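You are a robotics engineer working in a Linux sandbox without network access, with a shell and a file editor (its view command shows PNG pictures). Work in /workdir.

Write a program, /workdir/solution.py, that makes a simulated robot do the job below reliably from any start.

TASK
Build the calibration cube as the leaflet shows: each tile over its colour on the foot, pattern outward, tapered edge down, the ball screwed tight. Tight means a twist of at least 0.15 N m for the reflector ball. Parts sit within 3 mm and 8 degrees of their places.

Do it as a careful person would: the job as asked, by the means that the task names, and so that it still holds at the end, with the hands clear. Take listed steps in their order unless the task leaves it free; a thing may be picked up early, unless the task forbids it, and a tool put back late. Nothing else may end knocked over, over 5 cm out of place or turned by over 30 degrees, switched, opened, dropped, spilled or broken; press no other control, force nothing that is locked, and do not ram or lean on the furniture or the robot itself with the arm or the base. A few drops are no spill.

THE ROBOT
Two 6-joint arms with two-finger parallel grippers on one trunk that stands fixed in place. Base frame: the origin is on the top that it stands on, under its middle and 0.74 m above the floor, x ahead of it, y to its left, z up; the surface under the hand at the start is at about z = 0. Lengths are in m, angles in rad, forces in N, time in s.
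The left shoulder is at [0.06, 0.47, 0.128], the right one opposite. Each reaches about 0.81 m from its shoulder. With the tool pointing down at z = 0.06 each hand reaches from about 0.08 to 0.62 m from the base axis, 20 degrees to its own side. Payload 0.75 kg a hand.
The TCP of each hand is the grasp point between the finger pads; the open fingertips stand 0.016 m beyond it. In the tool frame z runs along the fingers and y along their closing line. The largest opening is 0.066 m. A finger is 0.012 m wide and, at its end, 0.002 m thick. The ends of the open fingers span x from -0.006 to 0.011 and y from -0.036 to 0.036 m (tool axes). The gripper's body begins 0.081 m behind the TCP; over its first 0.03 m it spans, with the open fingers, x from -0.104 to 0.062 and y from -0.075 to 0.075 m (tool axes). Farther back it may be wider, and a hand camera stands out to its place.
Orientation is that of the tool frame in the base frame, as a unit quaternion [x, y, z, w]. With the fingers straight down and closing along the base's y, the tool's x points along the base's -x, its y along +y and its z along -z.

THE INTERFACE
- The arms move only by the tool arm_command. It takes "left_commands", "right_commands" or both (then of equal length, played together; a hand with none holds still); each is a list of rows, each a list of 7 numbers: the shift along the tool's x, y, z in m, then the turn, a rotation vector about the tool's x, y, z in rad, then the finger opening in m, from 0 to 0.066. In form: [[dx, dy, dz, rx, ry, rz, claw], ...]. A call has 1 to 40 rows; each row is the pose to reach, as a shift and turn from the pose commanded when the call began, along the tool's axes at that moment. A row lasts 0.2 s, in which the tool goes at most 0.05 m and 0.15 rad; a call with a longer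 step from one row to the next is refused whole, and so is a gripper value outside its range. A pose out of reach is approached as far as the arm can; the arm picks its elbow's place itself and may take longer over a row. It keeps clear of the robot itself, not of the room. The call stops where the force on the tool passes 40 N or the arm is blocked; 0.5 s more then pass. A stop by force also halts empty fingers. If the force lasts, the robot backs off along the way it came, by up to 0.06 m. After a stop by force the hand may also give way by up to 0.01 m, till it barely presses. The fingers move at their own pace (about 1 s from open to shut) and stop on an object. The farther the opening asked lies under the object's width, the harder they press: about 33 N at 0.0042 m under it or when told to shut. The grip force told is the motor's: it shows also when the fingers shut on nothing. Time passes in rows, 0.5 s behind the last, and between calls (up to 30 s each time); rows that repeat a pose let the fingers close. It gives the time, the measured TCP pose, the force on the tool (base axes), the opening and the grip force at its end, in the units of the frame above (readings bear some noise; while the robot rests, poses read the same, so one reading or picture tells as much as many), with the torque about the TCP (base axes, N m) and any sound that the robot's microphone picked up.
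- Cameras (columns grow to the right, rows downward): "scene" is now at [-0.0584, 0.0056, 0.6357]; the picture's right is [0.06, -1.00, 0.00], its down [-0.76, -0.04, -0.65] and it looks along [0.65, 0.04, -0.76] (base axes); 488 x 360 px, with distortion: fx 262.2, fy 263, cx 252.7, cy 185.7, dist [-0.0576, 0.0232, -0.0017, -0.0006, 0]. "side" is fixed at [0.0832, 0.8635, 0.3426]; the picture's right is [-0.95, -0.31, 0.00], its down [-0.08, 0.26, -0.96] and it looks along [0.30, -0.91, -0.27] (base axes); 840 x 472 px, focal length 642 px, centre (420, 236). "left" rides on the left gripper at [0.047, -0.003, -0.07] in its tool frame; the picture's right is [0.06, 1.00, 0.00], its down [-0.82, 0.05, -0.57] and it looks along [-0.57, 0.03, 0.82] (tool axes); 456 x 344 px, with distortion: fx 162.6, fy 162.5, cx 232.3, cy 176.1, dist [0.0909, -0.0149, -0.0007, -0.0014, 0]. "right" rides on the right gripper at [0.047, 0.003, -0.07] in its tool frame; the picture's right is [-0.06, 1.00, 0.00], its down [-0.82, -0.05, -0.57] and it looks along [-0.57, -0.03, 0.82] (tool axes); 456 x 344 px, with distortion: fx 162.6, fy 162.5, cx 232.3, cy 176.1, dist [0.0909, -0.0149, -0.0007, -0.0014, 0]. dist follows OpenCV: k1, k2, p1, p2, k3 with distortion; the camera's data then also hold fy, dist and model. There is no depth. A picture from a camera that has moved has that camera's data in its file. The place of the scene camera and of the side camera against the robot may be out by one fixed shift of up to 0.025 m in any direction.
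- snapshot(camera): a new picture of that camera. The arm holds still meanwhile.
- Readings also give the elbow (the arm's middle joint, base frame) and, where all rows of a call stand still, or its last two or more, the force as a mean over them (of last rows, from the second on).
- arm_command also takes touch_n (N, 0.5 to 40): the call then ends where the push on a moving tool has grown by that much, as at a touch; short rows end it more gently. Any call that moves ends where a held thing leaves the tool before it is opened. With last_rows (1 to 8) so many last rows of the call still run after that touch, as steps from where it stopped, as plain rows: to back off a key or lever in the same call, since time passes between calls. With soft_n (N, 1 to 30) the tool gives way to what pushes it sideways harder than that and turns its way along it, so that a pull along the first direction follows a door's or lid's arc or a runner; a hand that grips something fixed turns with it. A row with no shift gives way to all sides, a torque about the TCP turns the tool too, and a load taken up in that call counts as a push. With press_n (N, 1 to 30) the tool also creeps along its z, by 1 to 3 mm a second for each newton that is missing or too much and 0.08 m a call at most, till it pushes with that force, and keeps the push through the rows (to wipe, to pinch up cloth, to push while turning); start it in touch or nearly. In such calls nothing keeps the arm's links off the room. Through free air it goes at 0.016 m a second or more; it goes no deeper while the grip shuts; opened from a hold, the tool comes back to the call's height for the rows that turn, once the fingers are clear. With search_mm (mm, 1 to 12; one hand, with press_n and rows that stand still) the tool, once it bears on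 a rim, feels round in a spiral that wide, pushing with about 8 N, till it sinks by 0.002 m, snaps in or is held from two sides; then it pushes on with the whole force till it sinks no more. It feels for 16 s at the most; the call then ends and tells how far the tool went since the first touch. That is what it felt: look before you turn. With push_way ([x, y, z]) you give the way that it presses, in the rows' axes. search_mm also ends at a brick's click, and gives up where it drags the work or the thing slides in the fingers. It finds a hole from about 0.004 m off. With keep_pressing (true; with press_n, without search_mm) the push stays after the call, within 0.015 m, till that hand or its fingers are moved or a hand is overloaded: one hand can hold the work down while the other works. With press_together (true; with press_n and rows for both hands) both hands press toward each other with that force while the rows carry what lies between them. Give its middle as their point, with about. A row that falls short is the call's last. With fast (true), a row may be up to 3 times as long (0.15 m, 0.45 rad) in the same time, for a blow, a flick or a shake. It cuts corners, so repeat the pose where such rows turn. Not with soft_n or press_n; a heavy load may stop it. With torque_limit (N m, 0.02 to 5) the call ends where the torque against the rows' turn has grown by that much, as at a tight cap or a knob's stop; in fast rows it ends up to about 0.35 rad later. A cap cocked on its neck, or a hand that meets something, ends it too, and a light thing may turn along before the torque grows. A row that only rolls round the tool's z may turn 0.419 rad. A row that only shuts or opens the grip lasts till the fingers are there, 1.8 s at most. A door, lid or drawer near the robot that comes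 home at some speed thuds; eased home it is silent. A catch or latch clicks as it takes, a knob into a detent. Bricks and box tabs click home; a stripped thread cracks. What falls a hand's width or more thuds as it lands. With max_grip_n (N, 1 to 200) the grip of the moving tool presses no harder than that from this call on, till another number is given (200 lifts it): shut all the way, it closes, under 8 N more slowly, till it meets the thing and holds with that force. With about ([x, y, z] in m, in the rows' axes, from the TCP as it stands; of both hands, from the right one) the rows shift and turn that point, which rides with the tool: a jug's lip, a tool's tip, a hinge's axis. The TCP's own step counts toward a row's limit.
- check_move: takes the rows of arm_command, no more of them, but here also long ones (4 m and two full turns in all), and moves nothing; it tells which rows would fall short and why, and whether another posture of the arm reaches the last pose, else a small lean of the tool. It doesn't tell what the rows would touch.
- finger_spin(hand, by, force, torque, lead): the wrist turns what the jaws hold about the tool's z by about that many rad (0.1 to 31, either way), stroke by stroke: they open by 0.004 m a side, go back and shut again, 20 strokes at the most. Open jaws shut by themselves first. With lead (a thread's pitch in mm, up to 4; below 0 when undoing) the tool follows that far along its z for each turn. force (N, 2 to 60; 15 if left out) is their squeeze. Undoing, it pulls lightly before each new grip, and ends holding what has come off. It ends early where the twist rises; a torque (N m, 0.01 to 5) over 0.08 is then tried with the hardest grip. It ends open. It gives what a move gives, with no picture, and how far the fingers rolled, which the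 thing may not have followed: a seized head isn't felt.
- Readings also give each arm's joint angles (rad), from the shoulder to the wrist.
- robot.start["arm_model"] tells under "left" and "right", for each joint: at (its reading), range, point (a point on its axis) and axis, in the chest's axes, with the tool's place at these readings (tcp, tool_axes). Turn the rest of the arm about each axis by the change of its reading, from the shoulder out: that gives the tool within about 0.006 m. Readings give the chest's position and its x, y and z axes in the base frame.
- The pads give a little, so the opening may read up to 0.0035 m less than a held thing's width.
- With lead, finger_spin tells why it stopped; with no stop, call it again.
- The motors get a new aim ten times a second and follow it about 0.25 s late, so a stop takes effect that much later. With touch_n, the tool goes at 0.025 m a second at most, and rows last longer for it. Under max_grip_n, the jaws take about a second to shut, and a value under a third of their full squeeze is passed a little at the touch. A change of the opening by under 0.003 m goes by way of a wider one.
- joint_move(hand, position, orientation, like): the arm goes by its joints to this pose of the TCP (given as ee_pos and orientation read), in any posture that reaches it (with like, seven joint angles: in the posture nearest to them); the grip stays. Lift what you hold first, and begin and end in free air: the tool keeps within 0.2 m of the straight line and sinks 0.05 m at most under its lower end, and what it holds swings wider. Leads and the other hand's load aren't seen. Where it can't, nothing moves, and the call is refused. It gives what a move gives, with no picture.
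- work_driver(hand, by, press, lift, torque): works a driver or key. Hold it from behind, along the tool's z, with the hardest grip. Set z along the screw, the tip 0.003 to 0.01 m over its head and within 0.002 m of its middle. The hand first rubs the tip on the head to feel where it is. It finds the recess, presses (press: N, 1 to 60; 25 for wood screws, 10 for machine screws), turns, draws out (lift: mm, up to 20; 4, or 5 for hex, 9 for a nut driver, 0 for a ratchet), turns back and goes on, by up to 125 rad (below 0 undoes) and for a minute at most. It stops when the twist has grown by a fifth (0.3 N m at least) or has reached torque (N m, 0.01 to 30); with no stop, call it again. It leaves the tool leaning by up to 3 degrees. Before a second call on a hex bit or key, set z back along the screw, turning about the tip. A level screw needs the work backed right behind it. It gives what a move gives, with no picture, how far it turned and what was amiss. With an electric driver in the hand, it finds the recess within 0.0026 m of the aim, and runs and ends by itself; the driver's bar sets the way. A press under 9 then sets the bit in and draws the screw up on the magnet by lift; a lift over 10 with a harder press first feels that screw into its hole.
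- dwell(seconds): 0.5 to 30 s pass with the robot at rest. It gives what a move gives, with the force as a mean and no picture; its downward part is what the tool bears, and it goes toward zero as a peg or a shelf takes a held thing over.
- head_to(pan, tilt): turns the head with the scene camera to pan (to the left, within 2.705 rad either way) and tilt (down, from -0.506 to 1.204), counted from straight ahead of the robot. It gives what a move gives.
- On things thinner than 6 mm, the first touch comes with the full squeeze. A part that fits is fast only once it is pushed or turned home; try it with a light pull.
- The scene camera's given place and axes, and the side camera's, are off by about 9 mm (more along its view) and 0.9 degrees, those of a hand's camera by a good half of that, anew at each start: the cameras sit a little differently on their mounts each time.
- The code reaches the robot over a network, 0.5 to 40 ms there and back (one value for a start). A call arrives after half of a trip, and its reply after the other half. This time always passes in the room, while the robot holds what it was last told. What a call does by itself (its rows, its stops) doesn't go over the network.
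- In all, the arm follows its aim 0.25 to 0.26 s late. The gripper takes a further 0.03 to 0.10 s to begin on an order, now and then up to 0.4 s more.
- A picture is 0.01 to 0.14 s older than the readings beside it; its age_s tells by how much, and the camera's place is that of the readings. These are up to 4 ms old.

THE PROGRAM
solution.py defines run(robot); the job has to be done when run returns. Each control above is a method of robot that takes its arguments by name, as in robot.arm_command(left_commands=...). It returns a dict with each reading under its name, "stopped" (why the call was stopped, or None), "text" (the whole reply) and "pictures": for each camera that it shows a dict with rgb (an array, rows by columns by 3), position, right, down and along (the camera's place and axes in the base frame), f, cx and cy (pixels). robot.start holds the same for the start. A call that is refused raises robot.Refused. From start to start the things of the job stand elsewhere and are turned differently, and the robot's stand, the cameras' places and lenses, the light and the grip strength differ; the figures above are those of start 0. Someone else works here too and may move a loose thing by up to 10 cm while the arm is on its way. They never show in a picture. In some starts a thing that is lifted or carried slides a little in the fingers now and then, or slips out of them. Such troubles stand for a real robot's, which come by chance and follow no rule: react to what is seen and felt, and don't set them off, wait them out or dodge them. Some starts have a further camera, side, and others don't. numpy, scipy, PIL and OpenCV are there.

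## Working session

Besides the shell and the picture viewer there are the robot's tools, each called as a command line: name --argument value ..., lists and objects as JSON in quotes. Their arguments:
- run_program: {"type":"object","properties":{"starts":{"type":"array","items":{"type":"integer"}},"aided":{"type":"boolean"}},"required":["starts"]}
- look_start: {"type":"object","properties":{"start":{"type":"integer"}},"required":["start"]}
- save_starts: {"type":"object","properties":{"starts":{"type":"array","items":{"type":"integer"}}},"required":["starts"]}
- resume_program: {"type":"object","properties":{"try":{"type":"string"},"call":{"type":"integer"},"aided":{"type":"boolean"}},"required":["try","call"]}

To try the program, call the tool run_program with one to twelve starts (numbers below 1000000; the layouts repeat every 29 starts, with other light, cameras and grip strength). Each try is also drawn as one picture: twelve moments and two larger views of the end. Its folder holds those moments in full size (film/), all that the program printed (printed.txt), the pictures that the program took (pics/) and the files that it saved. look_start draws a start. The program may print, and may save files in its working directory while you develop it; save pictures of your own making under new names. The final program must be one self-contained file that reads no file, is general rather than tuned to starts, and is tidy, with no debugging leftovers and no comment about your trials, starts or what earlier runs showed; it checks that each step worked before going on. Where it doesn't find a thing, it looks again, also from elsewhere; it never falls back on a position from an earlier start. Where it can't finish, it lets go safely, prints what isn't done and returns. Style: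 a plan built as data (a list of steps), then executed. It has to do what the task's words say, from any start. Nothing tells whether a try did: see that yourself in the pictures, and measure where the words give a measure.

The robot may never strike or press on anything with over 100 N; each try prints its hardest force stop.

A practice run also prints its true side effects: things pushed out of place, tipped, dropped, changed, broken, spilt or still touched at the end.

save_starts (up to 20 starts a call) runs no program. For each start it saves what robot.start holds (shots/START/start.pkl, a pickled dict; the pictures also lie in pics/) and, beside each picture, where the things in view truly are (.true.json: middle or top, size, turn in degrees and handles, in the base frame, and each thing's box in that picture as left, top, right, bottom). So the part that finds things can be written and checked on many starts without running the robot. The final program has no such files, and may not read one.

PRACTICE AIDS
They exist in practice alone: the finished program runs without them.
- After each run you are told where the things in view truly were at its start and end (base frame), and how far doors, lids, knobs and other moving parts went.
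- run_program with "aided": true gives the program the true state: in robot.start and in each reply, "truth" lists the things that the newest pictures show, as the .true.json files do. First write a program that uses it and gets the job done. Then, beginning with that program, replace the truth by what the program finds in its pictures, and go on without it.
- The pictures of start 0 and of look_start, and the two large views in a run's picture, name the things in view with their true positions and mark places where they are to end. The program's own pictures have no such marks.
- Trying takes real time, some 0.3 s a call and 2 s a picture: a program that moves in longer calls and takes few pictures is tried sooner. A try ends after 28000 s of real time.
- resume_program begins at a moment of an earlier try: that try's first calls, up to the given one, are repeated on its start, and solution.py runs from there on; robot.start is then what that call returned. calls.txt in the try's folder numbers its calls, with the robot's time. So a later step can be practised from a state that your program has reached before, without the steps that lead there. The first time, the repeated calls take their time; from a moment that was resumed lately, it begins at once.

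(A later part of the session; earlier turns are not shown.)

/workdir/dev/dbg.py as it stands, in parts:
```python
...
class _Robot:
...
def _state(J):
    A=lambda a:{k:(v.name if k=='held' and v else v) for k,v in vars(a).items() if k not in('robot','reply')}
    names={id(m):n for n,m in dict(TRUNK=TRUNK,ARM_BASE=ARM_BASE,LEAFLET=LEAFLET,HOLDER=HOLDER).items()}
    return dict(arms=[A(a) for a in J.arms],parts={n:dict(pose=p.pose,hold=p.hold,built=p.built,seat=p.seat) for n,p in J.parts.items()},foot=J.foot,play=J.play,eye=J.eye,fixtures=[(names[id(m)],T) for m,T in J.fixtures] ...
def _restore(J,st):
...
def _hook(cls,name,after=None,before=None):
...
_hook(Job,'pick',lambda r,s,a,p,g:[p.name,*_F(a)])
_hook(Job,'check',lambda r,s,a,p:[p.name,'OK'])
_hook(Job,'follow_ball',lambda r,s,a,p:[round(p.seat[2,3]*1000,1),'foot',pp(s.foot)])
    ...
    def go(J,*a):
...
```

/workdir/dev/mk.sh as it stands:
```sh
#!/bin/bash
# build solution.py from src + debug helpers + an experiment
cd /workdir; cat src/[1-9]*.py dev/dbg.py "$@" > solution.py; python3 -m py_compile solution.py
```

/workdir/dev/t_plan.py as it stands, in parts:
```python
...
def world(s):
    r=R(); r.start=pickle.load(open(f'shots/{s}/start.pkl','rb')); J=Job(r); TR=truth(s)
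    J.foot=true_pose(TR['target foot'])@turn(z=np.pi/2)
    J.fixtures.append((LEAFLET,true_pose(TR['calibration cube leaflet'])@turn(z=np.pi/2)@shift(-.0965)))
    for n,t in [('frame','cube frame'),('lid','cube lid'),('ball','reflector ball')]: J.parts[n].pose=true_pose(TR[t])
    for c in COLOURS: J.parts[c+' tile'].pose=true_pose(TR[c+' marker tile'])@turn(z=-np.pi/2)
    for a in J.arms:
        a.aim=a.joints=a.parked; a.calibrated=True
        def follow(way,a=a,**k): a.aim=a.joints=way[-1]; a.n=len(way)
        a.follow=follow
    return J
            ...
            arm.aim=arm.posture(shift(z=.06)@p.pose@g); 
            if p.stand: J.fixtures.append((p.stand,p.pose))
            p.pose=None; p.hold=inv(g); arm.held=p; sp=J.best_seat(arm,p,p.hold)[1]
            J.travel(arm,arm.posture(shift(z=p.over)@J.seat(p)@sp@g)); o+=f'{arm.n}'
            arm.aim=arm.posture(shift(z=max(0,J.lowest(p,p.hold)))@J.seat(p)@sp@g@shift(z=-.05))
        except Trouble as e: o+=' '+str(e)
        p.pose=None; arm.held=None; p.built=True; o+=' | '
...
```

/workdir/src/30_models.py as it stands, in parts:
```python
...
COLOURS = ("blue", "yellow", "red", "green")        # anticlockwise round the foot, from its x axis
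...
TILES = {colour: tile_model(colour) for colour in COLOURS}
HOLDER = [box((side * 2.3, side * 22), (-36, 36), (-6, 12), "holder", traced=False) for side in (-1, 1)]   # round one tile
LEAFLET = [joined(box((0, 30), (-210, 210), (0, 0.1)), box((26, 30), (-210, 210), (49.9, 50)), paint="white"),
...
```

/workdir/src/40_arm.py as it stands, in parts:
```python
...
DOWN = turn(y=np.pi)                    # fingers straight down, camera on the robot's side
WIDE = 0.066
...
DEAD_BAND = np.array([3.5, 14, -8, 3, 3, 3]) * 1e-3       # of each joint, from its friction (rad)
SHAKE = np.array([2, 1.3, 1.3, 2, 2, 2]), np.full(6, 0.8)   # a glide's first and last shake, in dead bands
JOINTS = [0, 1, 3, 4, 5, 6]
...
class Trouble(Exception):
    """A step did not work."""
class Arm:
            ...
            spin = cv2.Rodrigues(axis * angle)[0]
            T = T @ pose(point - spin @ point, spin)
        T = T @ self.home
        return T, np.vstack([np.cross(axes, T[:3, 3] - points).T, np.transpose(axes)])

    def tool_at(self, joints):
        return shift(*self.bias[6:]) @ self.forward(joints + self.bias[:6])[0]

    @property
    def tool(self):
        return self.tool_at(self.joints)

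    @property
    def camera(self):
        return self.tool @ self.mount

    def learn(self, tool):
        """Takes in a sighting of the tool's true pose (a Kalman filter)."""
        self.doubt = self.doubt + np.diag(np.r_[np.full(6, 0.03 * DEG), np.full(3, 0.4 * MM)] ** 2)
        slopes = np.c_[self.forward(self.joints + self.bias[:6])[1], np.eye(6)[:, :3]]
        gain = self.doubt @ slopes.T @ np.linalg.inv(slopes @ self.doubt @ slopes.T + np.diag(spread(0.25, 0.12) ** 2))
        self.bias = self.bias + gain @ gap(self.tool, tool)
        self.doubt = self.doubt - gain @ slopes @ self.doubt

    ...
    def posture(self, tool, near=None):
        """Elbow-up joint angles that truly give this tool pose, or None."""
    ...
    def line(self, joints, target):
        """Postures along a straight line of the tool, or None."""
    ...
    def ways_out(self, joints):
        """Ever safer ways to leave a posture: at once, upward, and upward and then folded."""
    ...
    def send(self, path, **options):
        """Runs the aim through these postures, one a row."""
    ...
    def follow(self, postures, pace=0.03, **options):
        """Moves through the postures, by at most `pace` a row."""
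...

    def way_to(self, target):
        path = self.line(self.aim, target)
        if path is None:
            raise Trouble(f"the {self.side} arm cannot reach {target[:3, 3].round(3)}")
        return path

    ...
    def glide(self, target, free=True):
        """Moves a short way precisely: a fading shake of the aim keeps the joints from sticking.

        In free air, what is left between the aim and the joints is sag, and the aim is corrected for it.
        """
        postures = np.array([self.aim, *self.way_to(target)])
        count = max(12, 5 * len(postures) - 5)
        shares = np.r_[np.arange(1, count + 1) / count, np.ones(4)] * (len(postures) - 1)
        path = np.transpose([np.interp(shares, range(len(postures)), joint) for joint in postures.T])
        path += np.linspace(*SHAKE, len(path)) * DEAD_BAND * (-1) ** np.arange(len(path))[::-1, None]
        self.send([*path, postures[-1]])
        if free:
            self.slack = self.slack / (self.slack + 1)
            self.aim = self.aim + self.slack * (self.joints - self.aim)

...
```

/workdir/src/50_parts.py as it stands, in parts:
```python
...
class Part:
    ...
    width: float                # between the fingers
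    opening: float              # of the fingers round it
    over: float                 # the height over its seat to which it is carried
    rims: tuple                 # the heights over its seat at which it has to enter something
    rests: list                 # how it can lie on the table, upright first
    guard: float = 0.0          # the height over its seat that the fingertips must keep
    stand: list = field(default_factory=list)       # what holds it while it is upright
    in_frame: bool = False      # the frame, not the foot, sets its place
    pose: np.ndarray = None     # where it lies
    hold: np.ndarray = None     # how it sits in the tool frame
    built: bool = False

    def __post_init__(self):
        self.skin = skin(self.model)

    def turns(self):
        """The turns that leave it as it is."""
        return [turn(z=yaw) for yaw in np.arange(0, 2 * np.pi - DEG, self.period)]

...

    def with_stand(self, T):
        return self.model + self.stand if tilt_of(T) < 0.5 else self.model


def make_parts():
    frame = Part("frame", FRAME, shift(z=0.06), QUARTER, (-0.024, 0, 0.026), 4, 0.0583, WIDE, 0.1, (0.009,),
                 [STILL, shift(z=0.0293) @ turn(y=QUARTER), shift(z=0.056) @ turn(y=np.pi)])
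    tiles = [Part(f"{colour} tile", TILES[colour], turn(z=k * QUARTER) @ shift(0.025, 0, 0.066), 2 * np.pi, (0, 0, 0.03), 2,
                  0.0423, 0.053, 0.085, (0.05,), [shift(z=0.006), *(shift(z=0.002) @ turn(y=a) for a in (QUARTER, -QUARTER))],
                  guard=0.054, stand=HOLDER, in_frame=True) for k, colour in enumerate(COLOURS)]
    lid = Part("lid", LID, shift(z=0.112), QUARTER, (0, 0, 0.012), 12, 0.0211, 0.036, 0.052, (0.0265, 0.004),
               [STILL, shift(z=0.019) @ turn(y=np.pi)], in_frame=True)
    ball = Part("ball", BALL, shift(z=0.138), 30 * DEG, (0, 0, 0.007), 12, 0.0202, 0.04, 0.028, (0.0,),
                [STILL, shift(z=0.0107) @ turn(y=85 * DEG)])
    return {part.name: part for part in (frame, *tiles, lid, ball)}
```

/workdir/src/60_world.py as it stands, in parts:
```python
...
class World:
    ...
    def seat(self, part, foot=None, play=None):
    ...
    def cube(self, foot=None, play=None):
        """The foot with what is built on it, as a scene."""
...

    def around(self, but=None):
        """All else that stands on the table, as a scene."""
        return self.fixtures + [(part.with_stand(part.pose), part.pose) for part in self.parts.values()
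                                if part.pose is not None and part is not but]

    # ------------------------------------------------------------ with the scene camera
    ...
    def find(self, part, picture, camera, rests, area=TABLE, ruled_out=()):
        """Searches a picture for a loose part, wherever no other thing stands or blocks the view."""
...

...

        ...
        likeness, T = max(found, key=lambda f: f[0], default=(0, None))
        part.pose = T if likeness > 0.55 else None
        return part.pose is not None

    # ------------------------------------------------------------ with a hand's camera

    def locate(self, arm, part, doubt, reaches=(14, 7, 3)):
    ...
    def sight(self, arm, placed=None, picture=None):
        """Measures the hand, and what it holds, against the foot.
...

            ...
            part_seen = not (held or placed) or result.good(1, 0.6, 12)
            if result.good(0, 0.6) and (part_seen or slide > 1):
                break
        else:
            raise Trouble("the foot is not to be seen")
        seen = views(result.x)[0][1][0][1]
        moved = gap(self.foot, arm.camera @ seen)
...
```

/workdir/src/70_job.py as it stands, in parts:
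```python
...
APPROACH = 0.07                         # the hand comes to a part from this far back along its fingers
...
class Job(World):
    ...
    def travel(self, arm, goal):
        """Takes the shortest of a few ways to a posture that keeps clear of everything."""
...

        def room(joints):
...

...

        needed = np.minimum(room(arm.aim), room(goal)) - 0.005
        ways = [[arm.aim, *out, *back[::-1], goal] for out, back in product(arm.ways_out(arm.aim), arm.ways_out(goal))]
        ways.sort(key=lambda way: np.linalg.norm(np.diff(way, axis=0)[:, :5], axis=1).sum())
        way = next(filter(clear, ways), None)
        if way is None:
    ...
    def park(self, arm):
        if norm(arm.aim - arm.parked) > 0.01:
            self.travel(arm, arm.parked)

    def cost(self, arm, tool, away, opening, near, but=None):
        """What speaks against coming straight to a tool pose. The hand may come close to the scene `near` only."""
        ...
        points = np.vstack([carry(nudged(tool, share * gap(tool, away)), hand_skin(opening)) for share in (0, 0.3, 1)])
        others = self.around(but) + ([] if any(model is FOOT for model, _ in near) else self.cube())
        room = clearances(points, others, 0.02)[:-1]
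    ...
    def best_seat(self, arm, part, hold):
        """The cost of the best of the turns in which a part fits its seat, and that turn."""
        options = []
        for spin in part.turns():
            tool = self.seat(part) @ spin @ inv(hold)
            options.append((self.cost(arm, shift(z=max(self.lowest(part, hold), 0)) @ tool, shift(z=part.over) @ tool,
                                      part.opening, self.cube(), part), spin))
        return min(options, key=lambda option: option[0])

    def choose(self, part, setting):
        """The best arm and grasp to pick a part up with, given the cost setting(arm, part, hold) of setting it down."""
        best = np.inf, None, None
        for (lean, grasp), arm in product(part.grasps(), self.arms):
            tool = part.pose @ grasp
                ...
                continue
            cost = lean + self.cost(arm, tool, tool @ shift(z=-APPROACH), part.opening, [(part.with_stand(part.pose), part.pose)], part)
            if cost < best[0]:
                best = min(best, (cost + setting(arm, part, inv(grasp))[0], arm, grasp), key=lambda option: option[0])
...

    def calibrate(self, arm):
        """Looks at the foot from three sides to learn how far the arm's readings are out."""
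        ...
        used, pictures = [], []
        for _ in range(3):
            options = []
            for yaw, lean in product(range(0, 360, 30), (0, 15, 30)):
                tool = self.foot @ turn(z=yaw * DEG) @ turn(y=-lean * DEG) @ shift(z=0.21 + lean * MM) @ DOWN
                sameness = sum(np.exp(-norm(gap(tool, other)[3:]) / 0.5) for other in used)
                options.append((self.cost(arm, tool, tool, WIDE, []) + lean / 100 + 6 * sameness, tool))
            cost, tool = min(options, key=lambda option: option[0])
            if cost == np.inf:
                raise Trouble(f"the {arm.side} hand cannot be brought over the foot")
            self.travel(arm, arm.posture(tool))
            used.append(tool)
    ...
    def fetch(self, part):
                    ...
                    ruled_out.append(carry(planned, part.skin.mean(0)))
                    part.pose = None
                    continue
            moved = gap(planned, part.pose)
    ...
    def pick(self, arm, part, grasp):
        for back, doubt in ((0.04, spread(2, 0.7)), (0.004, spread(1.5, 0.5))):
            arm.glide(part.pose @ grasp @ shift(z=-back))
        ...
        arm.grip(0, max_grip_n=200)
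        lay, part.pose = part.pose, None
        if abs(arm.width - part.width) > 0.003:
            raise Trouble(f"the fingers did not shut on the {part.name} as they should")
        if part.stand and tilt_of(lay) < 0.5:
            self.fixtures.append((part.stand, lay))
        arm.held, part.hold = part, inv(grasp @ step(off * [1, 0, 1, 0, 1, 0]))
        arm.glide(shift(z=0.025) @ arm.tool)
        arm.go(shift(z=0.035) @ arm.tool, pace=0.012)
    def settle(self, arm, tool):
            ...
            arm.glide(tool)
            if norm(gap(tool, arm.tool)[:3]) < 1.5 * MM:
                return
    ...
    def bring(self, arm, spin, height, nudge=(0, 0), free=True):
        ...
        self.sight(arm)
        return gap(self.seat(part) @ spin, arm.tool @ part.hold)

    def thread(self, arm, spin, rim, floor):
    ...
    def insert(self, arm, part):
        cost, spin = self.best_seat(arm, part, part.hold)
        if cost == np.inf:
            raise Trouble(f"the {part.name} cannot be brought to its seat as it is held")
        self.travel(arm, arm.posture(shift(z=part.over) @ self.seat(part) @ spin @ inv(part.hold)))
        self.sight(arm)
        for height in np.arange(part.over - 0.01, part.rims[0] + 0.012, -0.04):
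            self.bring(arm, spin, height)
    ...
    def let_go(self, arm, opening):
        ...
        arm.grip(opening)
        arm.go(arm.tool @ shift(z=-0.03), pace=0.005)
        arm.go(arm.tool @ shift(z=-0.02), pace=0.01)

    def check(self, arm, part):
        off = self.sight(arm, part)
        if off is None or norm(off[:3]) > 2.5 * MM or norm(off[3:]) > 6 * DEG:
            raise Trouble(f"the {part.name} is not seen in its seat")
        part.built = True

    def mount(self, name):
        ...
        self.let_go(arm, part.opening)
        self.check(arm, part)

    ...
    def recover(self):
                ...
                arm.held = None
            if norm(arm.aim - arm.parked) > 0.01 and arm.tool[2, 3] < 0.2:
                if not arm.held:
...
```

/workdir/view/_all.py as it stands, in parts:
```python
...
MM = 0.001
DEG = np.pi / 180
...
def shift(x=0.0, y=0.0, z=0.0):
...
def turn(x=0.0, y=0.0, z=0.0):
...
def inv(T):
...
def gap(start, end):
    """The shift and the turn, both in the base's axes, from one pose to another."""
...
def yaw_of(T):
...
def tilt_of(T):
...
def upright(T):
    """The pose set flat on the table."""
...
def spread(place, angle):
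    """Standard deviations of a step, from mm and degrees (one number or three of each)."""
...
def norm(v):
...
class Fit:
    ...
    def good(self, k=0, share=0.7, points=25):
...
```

```bash
cd /workdir; python3 - <<'E'
import re
def sub(f,a,b,n=1):
    s=open(f).read(); assert s.count(a)>=1,(f,a); open(f,'w').write(s.replace(a,b) if n==0 else s.replace(a,b,n))
# ---- arm
f='src/40_arm.py'
sub(f,"SHAKE = np.array([2, 1.3, 1.3, 2, 2, 2]), np.full(6, 0.8)   # a glide's first and last shake, in dead bands",
"SHAKE = (2, 1.3, 2.2, 2, 2, 2), (0.32, 0.8, 1.2, 0.8, 0.8, 0.8)    # a glide's first and last shake, in dead bands")
sub(f,'''    def way_to(self, target):
        path = self.line(self.aim, target)''','''    def way_to(self, target, start=None):
        path = self.line(self.aim if start is None else start, target)''')
sub(f,'''        In free air, what is left between the aim and the joints is sag, and the aim is corrected for it.
        """
        postures = np.array([self.aim, *self.way_to(target)])
''','''        In free air it always comes from above, so that friction acts the same way each time. What is then
        left between the aim and the joints is sag, and the aim is corrected for it.
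        """
        start, rise = self.aim, []
        if free and self.tool_at(self.aim)[2, 3] < target[2, 3] + 0.006:
            rise = self.way_to(shift(z=0.014) @ target)
            start, rise = self.way_to(shift(z=0.01) @ target, rise[-1])[-1], rise + 2 * rise[-1:]
        postures = np.array([start, *self.way_to(target, start)])
''')
sub(f,"self.send([*path, postures[-1]])","self.send([*rise, *path, postures[-1]])")
# ---- parts
f='src/50_parts.py'
sub(f,'''    pose: np.ndarray = None     # where it lies
''','''    pose: np.ndarray = None     # where it lies
    slot: np.ndarray = None     # its place in its stand
''')
sub(f,'''    def with_stand(self, T):''','''    @property
    def standing(self):
        return bool(self.stand) and self.pose is not None and tilt_of(self.pose) < 0.5

    def with_stand(self, T):''')
sub(f,"guard=0.054","guard=0.056")
# ---- world
f='src/60_world.py'
sub(f,'''    def around(self, but=None):
        """All else that stands on the table, as a scene."""
        return self.fixtures + [(part.with_stand(part.pose), part.pose) for part in self.parts.values()
                                if part.pose is not None and part is not but]
''','''    def around(self, *but):
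        """All else that stands on the table, as a scene."""
        parts = [part for part in self.parts.values() if part not in but]
        return (self.fixtures + [(part.model, part.pose) for part in parts if part.pose is not None]
                + [(part.stand, part.slot) for part in parts if part.slot is not None])

    def row(self, part):
        """A part, and those that stand in the holder with it."""
        return [other for other in self.parts.values() if other is part or (part.standing and other.standing)]

    def follow_holder(self, tile):
        """Sets the holder's other slots, and the tiles in them, by a tile that was just measured."""
        was = inv(tile.slot)
        for other in self.parts.values():
            if other.slot is not None:
                other.slot = upright(tile.pose) @ shift(0, PITCH * round((was @ other.slot)[1, 3] / PITCH), tile.rests[0][2, 3])
                if other.standing and other is not tile:
                    other.pose = other.slot
''')
sub(f,'''        part.pose = T if likeness > 0.55 else None
''','''        part.pose = T if likeness > 0.55 else None
        if part.standing and part.slot is None:
            part.slot = part.pose
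''')
sub(f,'''        part.pose = T
        return True
''','''        part.pose = T
        if part.standing:
            self.follow_holder(part)
        return True
''')
sub(f,'''            if result.good(0, 0.6) and (part_seen or slide > 1):
                break
        else:
            raise Trouble("the foot is not to be seen")
''','''            frame_seen = frame and result.good(-1, 0.6)
            foot_seen = result.good(0, 0.6) or (frame_seen and result.expected[0] < 45)
            if foot_seen and (slide > 1 or (part_seen and frame_seen == frame)):
                break
        else:
            raise Trouble("the foot is not to be seen")
        if frame and not frame_seen:
            raise Trouble("the frame is no longer seen in its seat")
''')
sub('src/30_models.py',"HOLDER = [","PITCH = 0.066                           # from one slot of the tiles' holder to the next\nHOLDER = [")
# ---- job
f='src/70_job.py'
sub(f,'''        needed = np.minimum(room(arm.aim), room(goal)) - 0.005
        ways = [[arm.aim, *out, *back[::-1], goal] for out, back in product(arm.ways_out(arm.aim), arm.ways_out(goal))]
''','''        needed = np.minimum(room(arm.aim), room(goal)) - 0.005
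        outs = arm.ways_out(arm.aim)[int(room(arm.joints).min() < 0.02):]
        ways = [[arm.aim, *out, *back[::-1], goal] for out, back in product(outs, arm.ways_out(goal))]
''')
sub(f,"def cost(self, arm, tool, away, opening, near, but=None):","def cost(self, arm, tool, away, opening, near, but=()):")
sub(f,"others = self.around(but) +","others = self.around(*but) +")
sub(f,"part.opening, self.cube(), part), spin))","part.opening, self.cube(), [part]), spin))")
sub(f,'''            cost = lean + self.cost(arm, tool, tool @ shift(z=-APPROACH), part.opening, [(part.with_stand(part.pose), part.pose)], part)
''','''            cost = lean + self.cost(arm, tool, tool @ shift(z=-APPROACH), part.opening, [(part.with_stand(part.pose), part.pose)], self.row(part))
''')
sub(f,'''            options = []
            for yaw, lean in product(range(0, 360, 30), (0, 15, 30)):
                tool = self.foot @ turn(z=yaw * DEG) @ turn(y=-lean * DEG) @ shift(z=0.21 + lean * MM) @ DOWN
                sameness = sum(np.exp(-norm(gap(tool, other)[3:]) / 0.5) for other in used)
                options.append((self.cost(arm, tool, tool, WIDE, []) + lean / 100 + 6 * sameness, tool))
            cost, tool = min(options, key=lambda option: option[0])
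            if cost == np.inf:
                raise Trouble(f"the {arm.side} hand cannot be brought over the foot")
            self.travel(arm, arm.posture(tool))
            used.append(tool)
''','''            self.view_foot([arm], self.foot, range(0, 360, 30), 0, used)
''')
sub(f,'''    def calibrate(self, arm):''','''    def view_foot(self, arms, facing, yaws, slant, used):
        """Brings a hand's camera over the foot, toward the x axis of `facing` and away from the views used."""
        options = []
        for arm, yaw, lean in product(arms, yaws, (0, 15, 30)):
            tool = self.foot @ turn(z=yaw_of(inv(self.foot) @ facing) + (yaw + 180) * DEG)
            tool = tool @ turn(y=-lean * DEG) @ shift(z=0.22 + lean * MM) @ DOWN
            joints = arm.posture(tool)
            if joints is not None:
                sameness = sum(np.exp(-norm(gap(tool, other)[3:]) / 0.5) for other in used)
                options.append((self.cost(arm, tool, tool, WIDE, []) + abs(lean - slant) / 30 + 6 * sameness
                                + norm(joints - arm.aim) / 5 + 2 * arm.is_parked, arm, tool))
        cost, arm, tool = min(options, key=lambda option: option[0], default=(np.inf, None, None))
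        if cost == np.inf:
            raise Trouble("no hand can be brought over the foot")
        arm.opening = WIDE
        self.travel(arm, arm.posture(tool))
        used.append(tool)
        return arm

    def calibrate(self, arm):''')
sub(f,"        if norm(arm.aim - arm.parked) > 0.01:\n            self.travel","        if not arm.is_parked:\n            self.travel")
sub(f,"if norm(arm.aim - arm.parked) > 0.01 and arm.tool","if not arm.is_parked and arm.tool")
sub('src/40_arm.py','''    def learn(self, tool):''','''    @property
    def is_parked(self):
        return norm(self.aim - self.parked) < 0.01

    def learn(self, tool):''')
sub(f,"(0.004, spread(1.5, 0.5))","(0.012, spread(1.5, 0.5))")
sub(f,"        lay, part.pose = part.pose, None\n","        part.pose = None\n")
sub(f,'''        if part.stand and tilt_of(lay) < 0.5:
            self.fixtures.append((part.stand, lay))
''','')
sub(f,"arm.glide(shift(z=0.025) @ arm.tool)","arm.glide(shift(z=0.025) @ arm.tool, free=False)")
sub(f,"if norm(gap(tool, arm.tool)[:3]) < 1.5 * MM:","if norm(gap(tool, arm.tool)[:3] / (1, 1, 1.5)) < 1.5 * MM:")
sub(f,'''        return gap(self.seat(part) @ spin, arm.tool @ part.hold)
''','''        miss = gap(self.seat(part) @ spin, arm.tool @ part.hold)
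        if norm(miss[:2]) > 0.015:
            raise Trouble("the foot has moved")
        return miss
''')
sub(f,'''        cost, spin = self.best_seat(arm, part, part.hold)
        if cost == np.inf:
            raise Trouble(f"the {part.name} cannot be brought to its seat as it is held")
        self.travel(arm, arm.posture(shift(z=part.over) @ self.seat(part) @ spin @ inv(part.hold)))
        self.sight(arm)
''','''        for _ in range(3):
            cost, spin = self.best_seat(arm, part, part.hold)
            if cost == np.inf:
                raise Trouble(f"the {part.name} cannot be brought to its seat as it is held")
            planned = self.foot
            self.travel(arm, arm.posture(shift(z=part.over) @ self.seat(part) @ spin @ inv(part.hold)))
            self.sight(arm)
            if norm(gap(planned, self.foot)[:3]) < 0.01:
                break
''')
sub(f,'''        arm.go(arm.tool @ shift(z=-0.03), pace=0.005)
        arm.go(arm.tool @ shift(z=-0.02), pace=0.01)

    def check(self, arm, part):
        off = self.sight(arm, part)
        if off is None or norm(off[:3]) > 2.5 * MM or norm(off[3:]) > 6 * DEG:
            raise Trouble(f"the {part.name} is not seen in its seat")
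        part.built = True
''','''        arm.glide(arm.tool @ shift(z=-0.03), free=False)
        arm.follow(arm.ways_out(arm.aim)[1], pace=0.012)

    def check(self, part):
        """Makes sure that a part sits as it should; a tile is looked at from the outside."""
        used = []
        for _ in range(2):
            arm = self.view_foot(self.arms, self.seat(part), (-30, 0, 30) if part.stand else range(0, 360, 30), 30, used)
            off = self.sight(arm, part)
            if off is not None and norm(off[:3]) < 2.5 * MM and norm(off[3:]) < 6 * DEG:
                part.built = True
                return
        raise Trouble(f"the {part.name} is not seen in its seat")
''')
sub(f,"self.check(arm, part)","self.check(part)")
sub('dev/dbg.py',"_hook(Job,'check',lambda r,s,a,p:","_hook(Job,'check',lambda r,s,p:")
sub('dev/dbg.py',"dict(pose=p.pose,hold","dict(pose=p.pose,slot=p.slot,hold")
sub('dev/t_plan.py',"for c in COLOURS: J.parts[c+' tile'].pose=","for c in COLOURS: J.parts[c+' tile'].pose=J.parts[c+' tile'].slot=")
sub('dev/t_plan.py',"            if p.stand: J.fixtures.append((p.stand,p.pose))\n","")
sub('dev/t_plan.py',"        except Trouble as e: o+=' '+str(e)","            arm.held=None; arm.aim=arm.joints=arm.ways_out(arm.aim)[1][-1]; u=[]; a=J.view_foot(J.arms,J.seat(p),(-30,0,30) if p.stand else range(0,360,30),30,u); o+=f' v{a.side[0]}{tilt_of(u[0]@DOWN)/DEG:.0f}'\n        except Trouble as e: o+=' '+str(e)")
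E
time python3 dev/t_plan.py
```

```text
 0 fra l  0.0   0 12 vl30 | gre r  1.8  20 12 vr30 | red r  8.3  40 12 vr30 | yel r  3.9  30 13 vl30 | blu r 11.2  40 12 vl15 | lid l  0.0   0 12 vl30 | bal l  0.0   0 12 vl30 |  5s
 1 fra l  1.0  20 12 vl30 | gre r  0.0   0 12 vr30 | red r  0.0   0 12 vr30 | yel r  1.9   0 12 vr0 | blu r  0.3   0 11 vr30 | lid l  1.3  20 12 vl30 | bal r  1.0  20 22 vr30 |  5s
 2 fra l  0.2  10 12 vl30 | gre r  0.0   0 12 vr30 | red r  0.0   0 12 vr30 | yel r  1.9  10 12 vr0 | blu r  0.5   0 11 vr30 | lid l  0.3  10 12 vl30 | bal l  0.3  10 12 vl30 |  5s
 3 fra l  1.6  20 12 vl30 | gre r  0.0   0 12 vr30 | red r  1.5   0 12 vr30 | yel r  0.3   0 12 vr0 | blu r  6.7 -20 11 vr15 | lid l  2.2  30 12 vl30 | bal l  2.2  30 12 vl30 |  4s
 4 fra r  1.3  20 22 vr30 | gre r  0.0   0 22 vr30 | red r  0.0   0 12 vr30 | yel r  1.2  10 12 vr0 | blu r  0.8   0 11 vr0 | lid l  2.4  30 12 vl30 | bal l  2.4  30 12 vl30 |  4s
 5 fra l  2.4  30 13 vl30 | gre r  0.2   0 12 vr30 | red r  0.0   0 12 vr30 | yel r  0.6  10 12 vr0 | blu r  6.6 -20 11 vr0 | lid r  0.0   0 12 vr30 | bal r  0.9  10 22 vr30 |  4s
 6 fra l  0.0   0 12 vl30 | gre r  1.7  20 12 vr30 | red r 10.6  40 12 vr30 | yel r  6.9  30 13 vl30 | blu r 18.3  40 12 vl15 | lid r  2.3  30 13 vr30 | bal l  0.0   0 12 vl30 |  4s
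 7 fra l  0.5  10 12 vl30 | gre r  0.0   0 12 vr30 | red r  0.2  10 12 vr30 | yel r  0.9  10 12 vl30 | blu r  2.0   0 11 vr0 | lid r  0.5   0 22 vr30 | bal l  1.0  20 12 vl30 |  4s
 8 fra r  0.3  10 12 vr30 | gre r  0.2  10 12 vr30 | red r  0.7  10 12 vr30 | yel r  4.7 -10 12 vl30 | blu r  4.0 -10 12 vr0 | lid l  1.1  20 12 vl30 | bal l  1.0  20 12 vl30 |  4s
 9 fra l  0.2  10 12 vl30 | gre r  0.0   0 12 vr30 | red r  0.0   0 12 vr30 | yel r  0.7  10 12 vr0 | blu r  0.5   0 11 vr30 | lid l  0.3  10 12 vl30 | bal l  3.9  30 12 vl30 |  4s
10 fra r  1.0  20 22 vr30 | gre r  0.0   0 12 vr30 | red r  0.0   0 12 vr30 | yel r  1.2   0 12 vr0 | blu r  0.3   0 11 vr15 | lid l  2.2  30 12 vl30 | bal l  2.2  30 12 vl30 |  3s
11 fra l  0.0   0 12 vl30 | gre r  0.6  10 12 vr30 | red r  2.4  20 11 vr30 | yel r  2.4  20 13 vl30 | blu r  7.5 -10 11 vl0 | lid l  0.2   0 12 vl30 | bal l  0.2   0 22 vl30 |  3s
12 fra l  0.2  10 12 vl30 | gre r  1.0  20 12 vr30 | red r  3.4  30 12 vr30 | yel r  3.4  30 13 vl30 | blu r  9.2  30 12 vl0 | lid r  1.2  20 12 vr30 | bal l  0.3  10 12 vl30 |  4s
13 fra l  0.5  10 12 vl30 | gre r  0.0   0 12 vr30 | red r  0.1   0 12 vr30 | yel r  0.9  10 12 vl30 | blu r  1.9   0 11 vr0 | lid r  0.8   0 12 vr30 | bal l  1.0  20 12 vl30 |  5s
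14 fra l  0.0   0 12 vl30 | gre r  0.2  10 12 vr30 | red r  1.0  10 12 vr15 | yel r  1.3  20 12 vl30 | blu r 11.5  50 12 vr30 | lid l  0.0   0 24 vl30 | bal l  0.0   0 12 vl30 |  4s
15 fra l  0.2  10 12 vl30 | gre r  0.2  10 12 vr30 | red r  0.0   0 12 vr30 | yel r  0.6  10 12 vr0 | blu r  1.9 -10 22 vr30 | lid l  0.3  10 12 vl30 | bal l  9.0  40 12 vl30 |  6s
16 fra l  0.0   0 12 vl30 | gre r  1.0  20 12 vr30 | red r  7.6  40 12 vr30 | yel r  4.7  30 13 vl30 | blu r 17.8  40 13 vl30 | lid l  0.0   0 12 vl30 | bal l  0.0   0 12 vl30 |  5s
17 fra r  0.3  10 22 vr30 | gre r  0.0   0 12 vr30 | red r  0.0   0 12 vr30 | yel r  0.7  10 12 vr0 | blu r  0.8   0 11 vr0 | lid l  2.4  30 12 vl30 | bal l  2.4  30 12 vl30 |  5s
18 fra r  1.0  20 22 vr30 | gre r  0.0   0 12 vr30 | red r  0.0   0 12 vr30 | yel r  0.9   0 12 vr0 | blu r  0.3   0 11 vr15 | lid r  0.0   0 12 vr30 | bal l  2.3  30 12 vl30 |  5s
19 fra l  0.0   0 12 vl30 | gre r  0.6  10 12 vr30 | red r  2.4  20 12 vr30 | yel r  2.1  20 13 vl30 | blu r  6.0  20 12 vl0 | lid l  0.2   0 12 vl30 | bal l  0.2   0 12 vl30 |  5s
20 fra l  0.2  10 12 vl30 | gre r  1.0  20 12 vr30 | red r  3.4  30 12 vr30 | yel r  6.1  20 12 vl30 | blu r 10.1  30 12 vl0 | lid l  0.3  10 12 vl30 | bal l  0.3  10 12 vl30 |  6s
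21 fra l  0.2  10 12 vl30 | gre r  0.2  10 12 vr30 | red r  0.0   0 12 vr30 | yel r  0.7   0 12 vr0 | blu r  0.3   0 11 vr30 | lid l  0.2  10 12 vl30 | bal l  1.6 -10 12 vl30 |  4s
22 fra l  0.0   0 12 vl30 | gre r  0.5  10 12 vr30 | red r  2.4  20 11 vr30 | yel r  2.1  20 12 vl30 | blu r  6.0  30 12 vl0 | lid l  0.2   0 12 vl30 | bal l  0.3  10 22 vl30 |  3s
23 fra l  2.4  30 12 vl30 | gre r  0.0   0 12 vr30 | red r  0.0   0 12 vr30 | yel r  2.1   0 12 vr0 | blu r  0.8   0 12 vr0 | lid r  0.0   0 22 vr30 | bal r  0.0   0 22 vr30 |  3s
24 fra r  1.0  20 23 vr30 | gre r  2.3  10 22 vr30 | red r  0.1   0 12 vr30 | yel r  0.9  10 12 vl30 | blu r  1.2  10 11 vr0 | lid l  1.0  20 12 vl30 | bal l  1.8  20 12 vl30 |  4s
25 fra l  0.0   0 12 vl30 | gre r  0.2  10 12 vr30 | red r  1.6  20 12 vr30 | yel r  1.3  20 12 vl30 | blu r  4.2  20 11 vl30 | lid l  0.0   0 22 vl30 | bal l  2.3 -10 22 vl30 |  4s
26 fra l  0.2  10 12 vl30 | gre r  1.0  20 12 vr30 | red r  4.3  20 12 vr30 | yel r  6.6  30 13 vl30 | blu r 12.4 -20 11 vl0 | lid l  0.5  10 12 vl30 | bal r  2.4  20 12 vr30 |  3s
27 fra l  0.2  10 12 vl30 | gre r  1.0  20 12 vr30 | red r  3.4  30 12 vr30 | yel r  4.1  30 13 vl30 | blu r 10.6  30 12 vl0 | lid l  0.3  10 12 vl30 | bal l  0.3  10 12 vl30 |  4s
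28 fra l  0.0   0 12 vl30 | gre r  1.8  20 12 vr30 | red r  8.3  40 12 vr30 | yel r  5.0  30 13 vl30 | blu r 15.3  40 12 vl15 | lid l  0.0   0 12 vl30 | bal l  1.1  20 22 vl30 |  3s
real	2m6.015s
user	2m5.840s
sys	0m0.148s
```

```bash
cd /workdir; sed -i 's/abs(lean - slant) \/ 30/abs(lean - slant) \/ 15/; s/(-30, 0, 30) if part.stand/range(-60, 61, 30) if part.stand/' src/70_job.py; sed -i 's/(-30,0,30) if p.stand/range(-60,61,30) if p.stand/' dev/t_plan.py; python3 dev/t_plan.py 4 11 12; dev/mk.sh
```

```text
 4 fra r  1.3  20 22 vr30 | gre r  0.0   0 22 vr30 | red r  0.0   0 12 vr30 | yel r  1.2  10 12 vr15 | blu r  0.8   0 11 vr30 | lid l  2.4  30 12 vl30 | bal l  2.4  30 12 vl30 |  5s
11 fra l  0.0   0 12 vl30 | gre r  0.6  10 12 vr30 | red r  2.4  20 11 vr30 | yel r  2.4  20 13 vl30 | blu r  7.5 -10 11 vr30 | lid l  0.2   0 12 vl30 | bal l  0.2   0 22 vl30 |  4s
12 fra l  0.2  10 12 vl30 | gre r  1.0  20 12 vr30 | red r  3.4  30 12 vr30 | yel r  3.4  30 13 vl30 | blu r  9.2  30 12 vr30 | lid r  1.2  20 12 vr30 | bal l  0.3  10 12 vl30 |  4s
```

run_program --starts '[2,4,6,1]' --aided true

```text
start 2: the program ran to its end; ended at 416 s after 184 calls; force stops 0; side effects: none; picture: runs/021_start2/film.png
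truly, at the start (base frame, m): cube frame middle [0.203, 0.13, 0.028], turned -122.0 degrees; red marker tile middle [0.211, -0.316, 0.031], turned -71.0 degrees; green marker tile middle [0.168, -0.191, 0.031], turned -71.0 degrees; blue marker tile middle [0.232, -0.379, 0.031], turned -71.0 degrees; yellow marker tile middle [0.19, -0.254, 0.031], turned -71.0 degrees; cube lid middle [0.308, 0.211, 0.009], turned -124.0 degrees; reflector ball middle [0.063, 0.215, 0.019], turned -106.0 degrees; calibration cube leaflet middle [0.489, -0.147, 0.133], turned -90.0 degrees; target foot middle [0.238, -0.022, 0.069], turned -90.0 degrees; tile holder middle [0.2, -0.285, 0.009], turned -71.0 degrees
truly, at the end (base frame, m): cube frame middle [0.238, -0.022, 0.088], turned -89.0 degrees; red marker tile middle [0.213, -0.022, 0.091], turned -89.0 degrees; green marker tile middle [0.238, -0.047, 0.091], turned 1.0 degrees; blue marker tile middle [0.23, -0.38, 0.031], turned -71.0 degrees; yellow marker tile middle [0.187, -0.255, 0.031], turned -71.0 degrees; cube lid middle [0.308, 0.211, 0.009], turned -124.0 degrees; reflector ball middle [0.063, 0.215, 0.019], turned -106.0 degrees; tile holder middle [0.197, -0.286, 0.009], turned -71.0 degrees; target foot middle [0.238, -0.022, 0.069], turned -90.0 degrees; calibration cube leaflet middle [0.489, -0.147, 0.133], turned -90.0 degrees
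Could not slide the yellow tile in: the yellow tile is not found.
Could not slide the yellow tile in: the yellow tile is not found.
Could not slide the yellow tile in: the yellow tile is not found.
Not done: slide the yellow tile in; slide the blue tile in; put the lid on; set the ball on the rod; screw the ball tight; take the hands away

start 4: the program ran to its end; ended at 405 s after 151 calls; force stops 0; side effects: none; picture: runs/021_start4/film.png
truly, at the start (base frame, m): cube frame middle [0.302, 0.106, 0.028], turned -167.0 degrees; red marker tile middle [0.295, -0.336, 0.031], turned -95.0 degrees; green marker tile middle [0.307, -0.205, 0.031], turned -95.0 degrees; blue marker tile middle [0.289, -0.402, 0.031], turned -95.0 degrees; yellow marker tile middle [0.301, -0.271, 0.031], turned -95.0 degrees; cube lid middle [0.173, 0.195, 0.009], turned -41.0 degrees; reflector ball middle [0.365, 0.226, 0.019], turned 111.0 degrees; target foot middle [0.338, -0.072, 0.069], turned -90.0 degrees; calibration cube leaflet middle [0.593, 0.02, 0.133], turned -91.0 degrees; tile holder middle [0.298, -0.303, 0.009], turned -95.0 degrees
truly, at the end (base frame, m): cube frame middle [0.338, -0.072, 0.088], turned 91.0 degrees; red marker tile middle [0.313, -0.073, 0.091], turned -89.0 degrees; green marker tile middle [0.339, -0.097, 0.091], turned 1.0 degrees; blue marker tile middle [0.286, -0.402, 0.031], turned -95.0 degrees; yellow marker tile middle [0.298, -0.271, 0.031], turned -96.0 degrees; cube lid middle [0.173, 0.195, 0.009], turned -41.0 degrees; reflector ball middle [0.365, 0.226, 0.019], turned 111.0 degrees; tile holder middle [0.295, -0.304, 0.009], turned -95.0 degrees; target foot middle [0.338, -0.072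, 0.069], turned -90.0 degrees
Could not put the frame on the foot: the frame slipped out of the fingers.
Could not slide the yellow tile in: no hand can take the yellow tile from where it lies.
Could not slide the yellow tile in: no hand can take the yellow tile from where it lies.
Could not slide the yellow tile in: no hand can take the yellow tile from where it lies.
Not done: slide the yellow tile in; slide the blue tile in; put the lid on; set the ball on the rod; screw the ball tight; take the hands away

start 6: the program ran to its end; ended at 398 s after 156 calls; force stops 0; side effects: none; picture: runs/021_start6/film.png
truly, at the start (base frame, m): cube frame middle [0.324, 0.305, 0.028], turned -47.0 degrees; red marker tile middle [0.235, -0.228, 0.031], turned -62.0 degrees; green marker tile middle [0.173, -0.112, 0.031], turned -62.0 degrees; blue marker tile middle [0.266, -0.287, 0.031], turned -62.0 degrees; yellow marker tile middle [0.204, -0.17, 0.031], turned -62.0 degrees; cube lid middle [0.362, -0.098, 0.009], turned 160.0 degrees; reflector ball middle [0.223, 0.256, 0.019], turned 61.0 degrees; target foot middle [0.288, 0.078, 0.069], turned -90.0 degrees; tile holder middle [0.22, -0.199, 0.009], turned -62.0 degrees; calibration cube leaflet middle [0.552, 0.076, 0.133], turned -89.0 degrees
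truly, at the end (base frame, m): cube frame middle [0.288, 0.078, 0.088], turned -90.0 degrees; red marker tile middle [0.263, 0.079, 0.091], turned -90.0 degrees; green marker tile middle [0.288, 0.053, 0.091], turned 0.0 degrees; blue marker tile middle [0.265, -0.287, 0.031], turned -61.0 degrees; yellow marker tile middle [0.288, 0.103, 0.091], turned 180.0 degrees; cube lid middle [0.362, -0.098, 0.009], turned 160.0 degrees; reflector ball middle [0.223, 0.256, 0.019], turned 61.0 degrees; tile holder middle [0.218, -0.201, 0.009], turned -61.0 degrees
Could not slide the blue tile in: no hand can take the blue tile from where it lies.
Could not slide the blue tile in: no hand can take the blue tile from where it lies.
Could not slide the blue tile in: no hand can take the blue tile from where it lies.
Not done: slide the blue tile in; put the lid on; set the ball on the rod; screw the ball tight; take the hands away

start 1: the program ran to its end; ended at 468 s after 202 calls; force stops 0; side effects: none; picture: runs/021_start1/film.png
truly, at the start (base frame, m): cube frame middle [0.342, 0.166, 0.028], turned 143.0 degrees; red marker tile middle [0.239, -0.374, 0.031], turned -75.0 degrees; green marker tile middle [0.204, -0.247, 0.031], turned -75.0 degrees; blue marker tile middle [0.257, -0.437, 0.031], turned -75.0 degrees; yellow marker tile middle [0.222, -0.31, 0.031], turned -75.0 degrees; cube lid middle [0.221, 0.302, 0.009], turned -93.0 degrees; reflector ball middle [0.159, 0.123, 0.019], turned 57.0 degrees; target foot middle [0.238, -0.072, 0.069], turned -90.0 degrees; calibration cube leaflet middle [0.5, -0.126, 0.133], turned -90.0 degrees; tile holder middle [0.23, -0.342, 0.009], turned -75.0 degrees
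truly, at the end (base frame, m): cube frame middle [0.238, -0.072, 0.088], turned 91.0 degrees; red marker tile middle [0.213, -0.073, 0.091], turned -89.0 degrees; green marker tile middle [0.239, -0.097, 0.091], turned 1.0 degrees; blue marker tile middle [0.254, -0.438, 0.031], turned -75.0 degrees; yellow marker tile middle [0.219, -0.312, 0.031], turned -75.0 degrees; cube lid middle [0.221, 0.302, 0.009], turned -93.0 degrees; reflector ball middle [0.159, 0.123, 0.019], turned 57.0 degrees; tile holder middle [0.228, -0.343, 0.009], turned -75.0 degrees; target foot middle [0.238, -0.072, 0.069], turned -90.0 degrees; calibration cube leaflet middle [0.5, -0.126, 0.133], turned -90.0 degrees
Could not put the frame on the foot: the frame slipped out of the fingers.
Could not slide the yellow tile in: the yellow tile is not found.
Could not slide the yellow tile in: the yellow tile is not found.
Could not slide the yellow tile in: the yellow tile is not found.
Not done: slide the yellow tile in; slide the blue tile in; put the lid on; set the ball on the rod; screw the ball tight; take the hands away
```

```bash
cd /workdir; for s in 2 1; do echo "#### $s"; cut -c1-170 runs/021_start$s/log.txt | sed -n '/===== 4/,$p' | head -24; done; echo; for s in 4 1; do grep -B8 -A14 -m1 "slipped" runs/021_start$s/log.txt | cut -c1-150; done
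```

```text
#### 2
[ 106   269] ===== 4 slide the yellow tile in
[ 106   269]   choose yellow tile 1.6 right [  4.  -0.  44.   0. 180.  -0.] lean 0
[ 107   278]   travel right [  60.  -18.  129.    2.   67. -138.]
[ 108   278]      fit s041 40/40 [ 0.3 -2.3  0.5  0.1  0.1 -0.6]
[ 109   278]   find yellow tile [ 192.6 -261.     6.     0.     0.    14. ]
[ 110   278]      fit s043 40/56 [-1.6  1.2  0.8  0.   0.1  4.8]
[ 110   278]   choose yellow tile 0.5 right [  1.5  -0.   45.4   0.  170.   -0. ] lean 10
[ 111   285]   travel right [ 67. -24. 135.  -7.  61.  53.]
[ 112   285]      fit s044 35/44 [-1.7 -1.1 -0.3  0.   0.2 -0.5]
[ 113   285]   find yellow tile [ 189.9 -261.6    6.    -0.    -0.  -166. ]
[ 114   285]      fit s046 69/80 [ 0.5  1.1 -0.2  0.1 -0.5  4.7]
[ 114   285]   choose yellow tile 1.5 right [  4.  -0.  44.   0. 180.  -0.] lean 0
[ 115   293]   travel right [  61.  -19.  130.    1.   67. -137.]
[ 116   293]      fit s047 39/40 [ 0.9  0.7  0.4  0.2 -0.1  0.4]
[ 117   293]   find yellow tile [ 192.6 -261.4    6.     0.     0.    18. ]
[ 118   293]      fit s049 39/55 [-1.6  1.5  0.5  0.2 -0.2  1. ]
[ 118   293]   choose yellow tile 0.5 right [  1.5  -0.   45.4   0.  170.   -0. ] lean 10
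[ 119   300]   travel right [ 67. -24. 135.  -7.  61.  53.]
[ 120   300]      fit s050 32/43 [-1.4 -0.9 -0.2 -0.2  0.1 -0.5]
[ 121   300]   find yellow tile [ 189.9 -261.5    6.    -0.    -0.  -154. ]
[ 122   300]      fit s052 70/81 [ 0.6  0.9 -0.6  0.4 -0.3 -7. ]
[ 122   300]   choose yellow tile 1.7 right [  4.  -0.  44.   0. 180.  -0.] lean 0
[ 123   307]   travel right [  60.  -19.  130.    2.   67. -138.]
[ 124   307]      fit s053 39/40 [-0.   0.8  1.2 -0.3  0.1 -0.3]
#### 1
[ 124   328] ===== 4 slide the yellow tile in
[ 124   328]   choose yellow tile 2.0 right [  4.  -0.  44.   0. 180.  -0.] lean 0
[ 125   336]   travel right [  45.  -21.  132.   -2.   70. -150.]
[ 126   336]      fit s047 42/43 [-2.1 -1.5 -1.1 -0.1 -0.1 -0.4]
[ 127   336]   find yellow tile [ 225.4 -309.4    6.     0.     0.    14. ]
[ 128   336]      fit s049 42/59 [-1.2  0.  -1.  -0.1  0.   1.4]
[ 128   336]   choose yellow tile 0.5 right [  4.  -0.  44.   0. 180.  -0.] lean 0
[ 129   344]   travel right [ 44. -20. 131.  -2.  69.  29.]
[ 130   344]      fit s050 40/40 [-1.2 -0.4 -0.  -0.3  0.3  0.1]
[ 131   344]   find yellow tile [ 222.  -308.5    6.    -0.    -0.  -162. ]
[ 132   344]      fit s052 56/56 [ 1.2 -1.3 -1.  -0.2 -0.2 -2.4]
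[ 132   344]   choose yellow tile 2.0 right [  4.  -0.  44.   0. 180.  -0.] lean 0
[ 133   350]   travel right [  46.  -22.  133.   -2.   70. -149.]
[ 134   350]      fit s053 42/43 [ 0.4  1.  -0.1  0.1  0.2 -0. ]
[ 135   350]   find yellow tile [ 226.9 -309.6    6.     0.     0.    18. ]
[ 136   350]      fit s055 42/59 [-3.   0.9 -0.9  0.1 -0.1 -2.6]
[ 136   350]   choose yellow tile 0.5 right [  4.  -0.  44.   0. 180.  -0.] lean 0
[ 137   357]   travel right [ 45. -20. 132.  -2.  69.  30.]
[ 138   357]      fit s056 41/41 [-0.7 -1.1  0.7 -0.2  0.   0.2]
[ 139   357]   find yellow tile [ 222.8 -310.4    6.    -0.    -0.  -166. ]
[ 140   357]      fit s058 56/56 [ 0.6  0.4 -0.2 -0.4 -0.4  1.7]
[ 140   357]   choose yellow tile 1.9 right [  4.  -0.  44.   0. 180.  -0.] lean 0
[ 141   364]   travel right [  46.  -22.  133.   -3.   70. -149.]
[ 142   364]      fit s059 41/41 [ 0.8  1.2 -0.9  0.1  0.1  0. ]

[  24    97]      fit s010 260/260 [-0.2  0.2  0.   0.2  0.  -0. ]
[  26   101]      fit s011 305/305 [ 0.4 -0.4 -0.5 -0.1 -0.1  0.1]
[  27   105]   settle [-0.5  1.1  0.  -0.  -0.1 -0.1]
[  29   110]       TRUTH cube frame [0.298, 0.104, 0.042] yaw -168.0 tilt 1
[  30   112]       TRUTH cube frame [0.297, 0.101, 0.06] yaw -168.0 tilt 3
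[  30   112]   pick frame F [0.1, 0.9, -3.6] Mz -0.04 w 58.2
[  31   114]       TRUTH cube frame [0.397, 0.06, 0.03] yaw 171.0 tilt 90
[  31   114]    !! arm_command stopped in row 9 (right hand): the held thing left the tool; the commanded pose is now the measured one []
[  31   114]   TROUBLE in travel the frame slipped out of the fingers
[  31   114] recover
[  31   114] ===== 1 put the frame on the foot
[  32   118]   travel right [ 10. -16. 105.   0.  92.  10.]
[  34   119]      fit s012 68/68 [-1.5  1.9 -1.  -0.2 -0.1  0. ]
[  34   119]   find_foot True [334.6 -74.3   0.    0.    0.    0. ]
[  34   119]   find frame [365.1  46.2  29.3 -22.   88.   22. ]
[  34   119]   choose frame 64.7 left [  9.9  -0.   33.9 155.9  -0.   90. ] lean 60
[  35   144]   travel left [  36.   56.   32.   27.  107. -110.]
[  36   144]      fit s013 240/242 [ 0.9 -0.8 -0.1 -0.3  0.2  1.3]
[  38   148]      fit s014 314/314 [-0.3  0.5 -0.6 -0.1 -0.  -0. ]
[  40   152]      fit s015 317/343 [-0.2  0.3 -0.2  0.1 -0.2  0. ]
[  44   170]   settle [-3.2 -0.1 -3.5 -0.3 -0.   0.1]
[  46   176]       TRUTH cube frame [0.396, 0.06, 0.047] yaw -39.0 tilt 90
[  47   177]       TRUTH cube frame [0.394, 0.062, 0.069] yaw -42.0 tilt 91
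[  24    95]      fit s010 244/245 [-0.3  0.3 -0.2 -0.1  0.2  0. ]
[  26    99]      fit s011 312/313 [ 0.1 -0.1 -0.1  0.  -0.1 -0.2]
[  27   103]   settle [ 0.1 -0.2  0.4 -0.1 -0.1  0.1]
[  29   108]       TRUTH cube frame [0.343, 0.168, 0.046] yaw 142.0 tilt 1
[  30   110]       TRUTH cube frame [0.334, 0.16, 0.041] yaw 141.0 tilt 35
[  30   110]   pick frame F [2.1, -4.3, -2.8] Mz 0.0 w 58.2
[  31   113]       TRUTH cube frame [0.337, 0.08, 0.028] yaw 118.0 tilt 0
[  31   113]    !! arm_command stopped in row 9 (left hand): the held thing left the tool; the commanded pose is now the measured one []
[  31   113]   TROUBLE in travel the frame slipped out of the fingers
[  31   113] recover
[  31   113] ===== 1 put the frame on the foot
[  32   117]   travel left [-10. -16. 105.   0.  92. -10.]
[  34   118]      fit s012 134/134 [ 0.4 -0.2  0.7  0.2  0.2  0.1]
[  34   118]   find_foot True [241.8 -69.6   0.    0.    0.    0. ]
[  34   118]   find frame [342.3  83.7   0.    0.    0.   28. ]
[  34   118]   choose frame 1.0 left [  0.   25.   42.2 116.4 116.4 -20.5] lean 20
[  35   141]   travel left [ 52.   7. 107.   1.  49. -18.]
[  36   141]      fit s013 201/201 [-2.9  1.1 -0.4  0.1 -0.   0.8]
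[  38   145]      fit s014 241/242 [-0.3  0.1  0.3  0.1 -0.   0.1]
[  40   149]      fit s015 318/318 [-0.2  0.1 -0.3  0.  -0.   0.1]
[  41   153]   settle [-0.2  0.9 -0.4 -0.   0.1 -0.3]
[  43   158]       TRUTH cube frame [0.336, 0.081, 0.047] yaw 118.0 tilt 0
[  44   160]       TRUTH cube frame [0.335, 0.083, 0.07] yaw 118.0 tilt 1
```

```bash
cd /workdir; python3 dev/sheet.py view/a.png 2 0.75 runs/021_start2/o041.jpg runs/021_start2/o044.jpg runs/021_start1/o047.jpg runs/021_start1/o050.jpg; sed -n '/===== 4/,$p' runs/021_start4/log.txt | cut -c1-150 | head; sed -n '/===== 5/,$p' runs/021_start6/log.txt | cut -c1-150| head -5; grep -n "" runs/021_start1/calls.txt | sed -n 27,33p | cut -c1-250
```

```text
[ 144   389] ===== 4 slide the yellow tile in
[ 144   389]   choose yellow tile 1.1 right [  4.  -0.  44.   0. 180.  -0.] lean 0
[ 145   397]   travel right [  42.   -6.  119.   -1.   66. -135.]
[ 146   397]      fit s057 42/42 [ 4.7 -1.3  2.9  0.4 -0.1 -1.3]
[ 147   397]   find yellow tile [ 297.3 -272.9    6.     0.     0.   176. ]
[ 148   397]      fit s059 42/42 [ 3.3  0.7  3.   0.4 -0.1 -2.3]
[ 149   404]   travel right [ 10. -16. 105.   0.  92.  10.]
[ 151   405]      fit s060 53/53 [-1.8 -2.8 -0.7 -0.   0.  -4. ]
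[ 151   405]   find_foot True [334.6 -69.6   0.    0.    0.    4. ]
[ 151   405]   find yellow tile [ 279.5 -277.     2.   121.   -12.7  121. ]
[ 148   376] ===== 5 slide the blue tile in
[ 148   376]   choose blue tile 20.2 right [ -8.2   0.   45.9   0.  130.   -0. ] lean 50
[ 149   380]   travel left [-10. -16. 105.   0.  92. -10.]
[ 150   388]   travel right [  35.   34.   79.    7.  119. -171.]
[ 151   388]      fit s058 44/45 [-1.4 -2.3 -1.7  0.1  0.  -0.9]
27:27 103.0 s arm_command
28:28 104.4 s arm_command
29:29 108.3 s arm_command
30:30 110.2 s arm_command
31:31 112.7 s arm_command
32:32 116.7 s arm_command
33:33 117.7 s head_to
```

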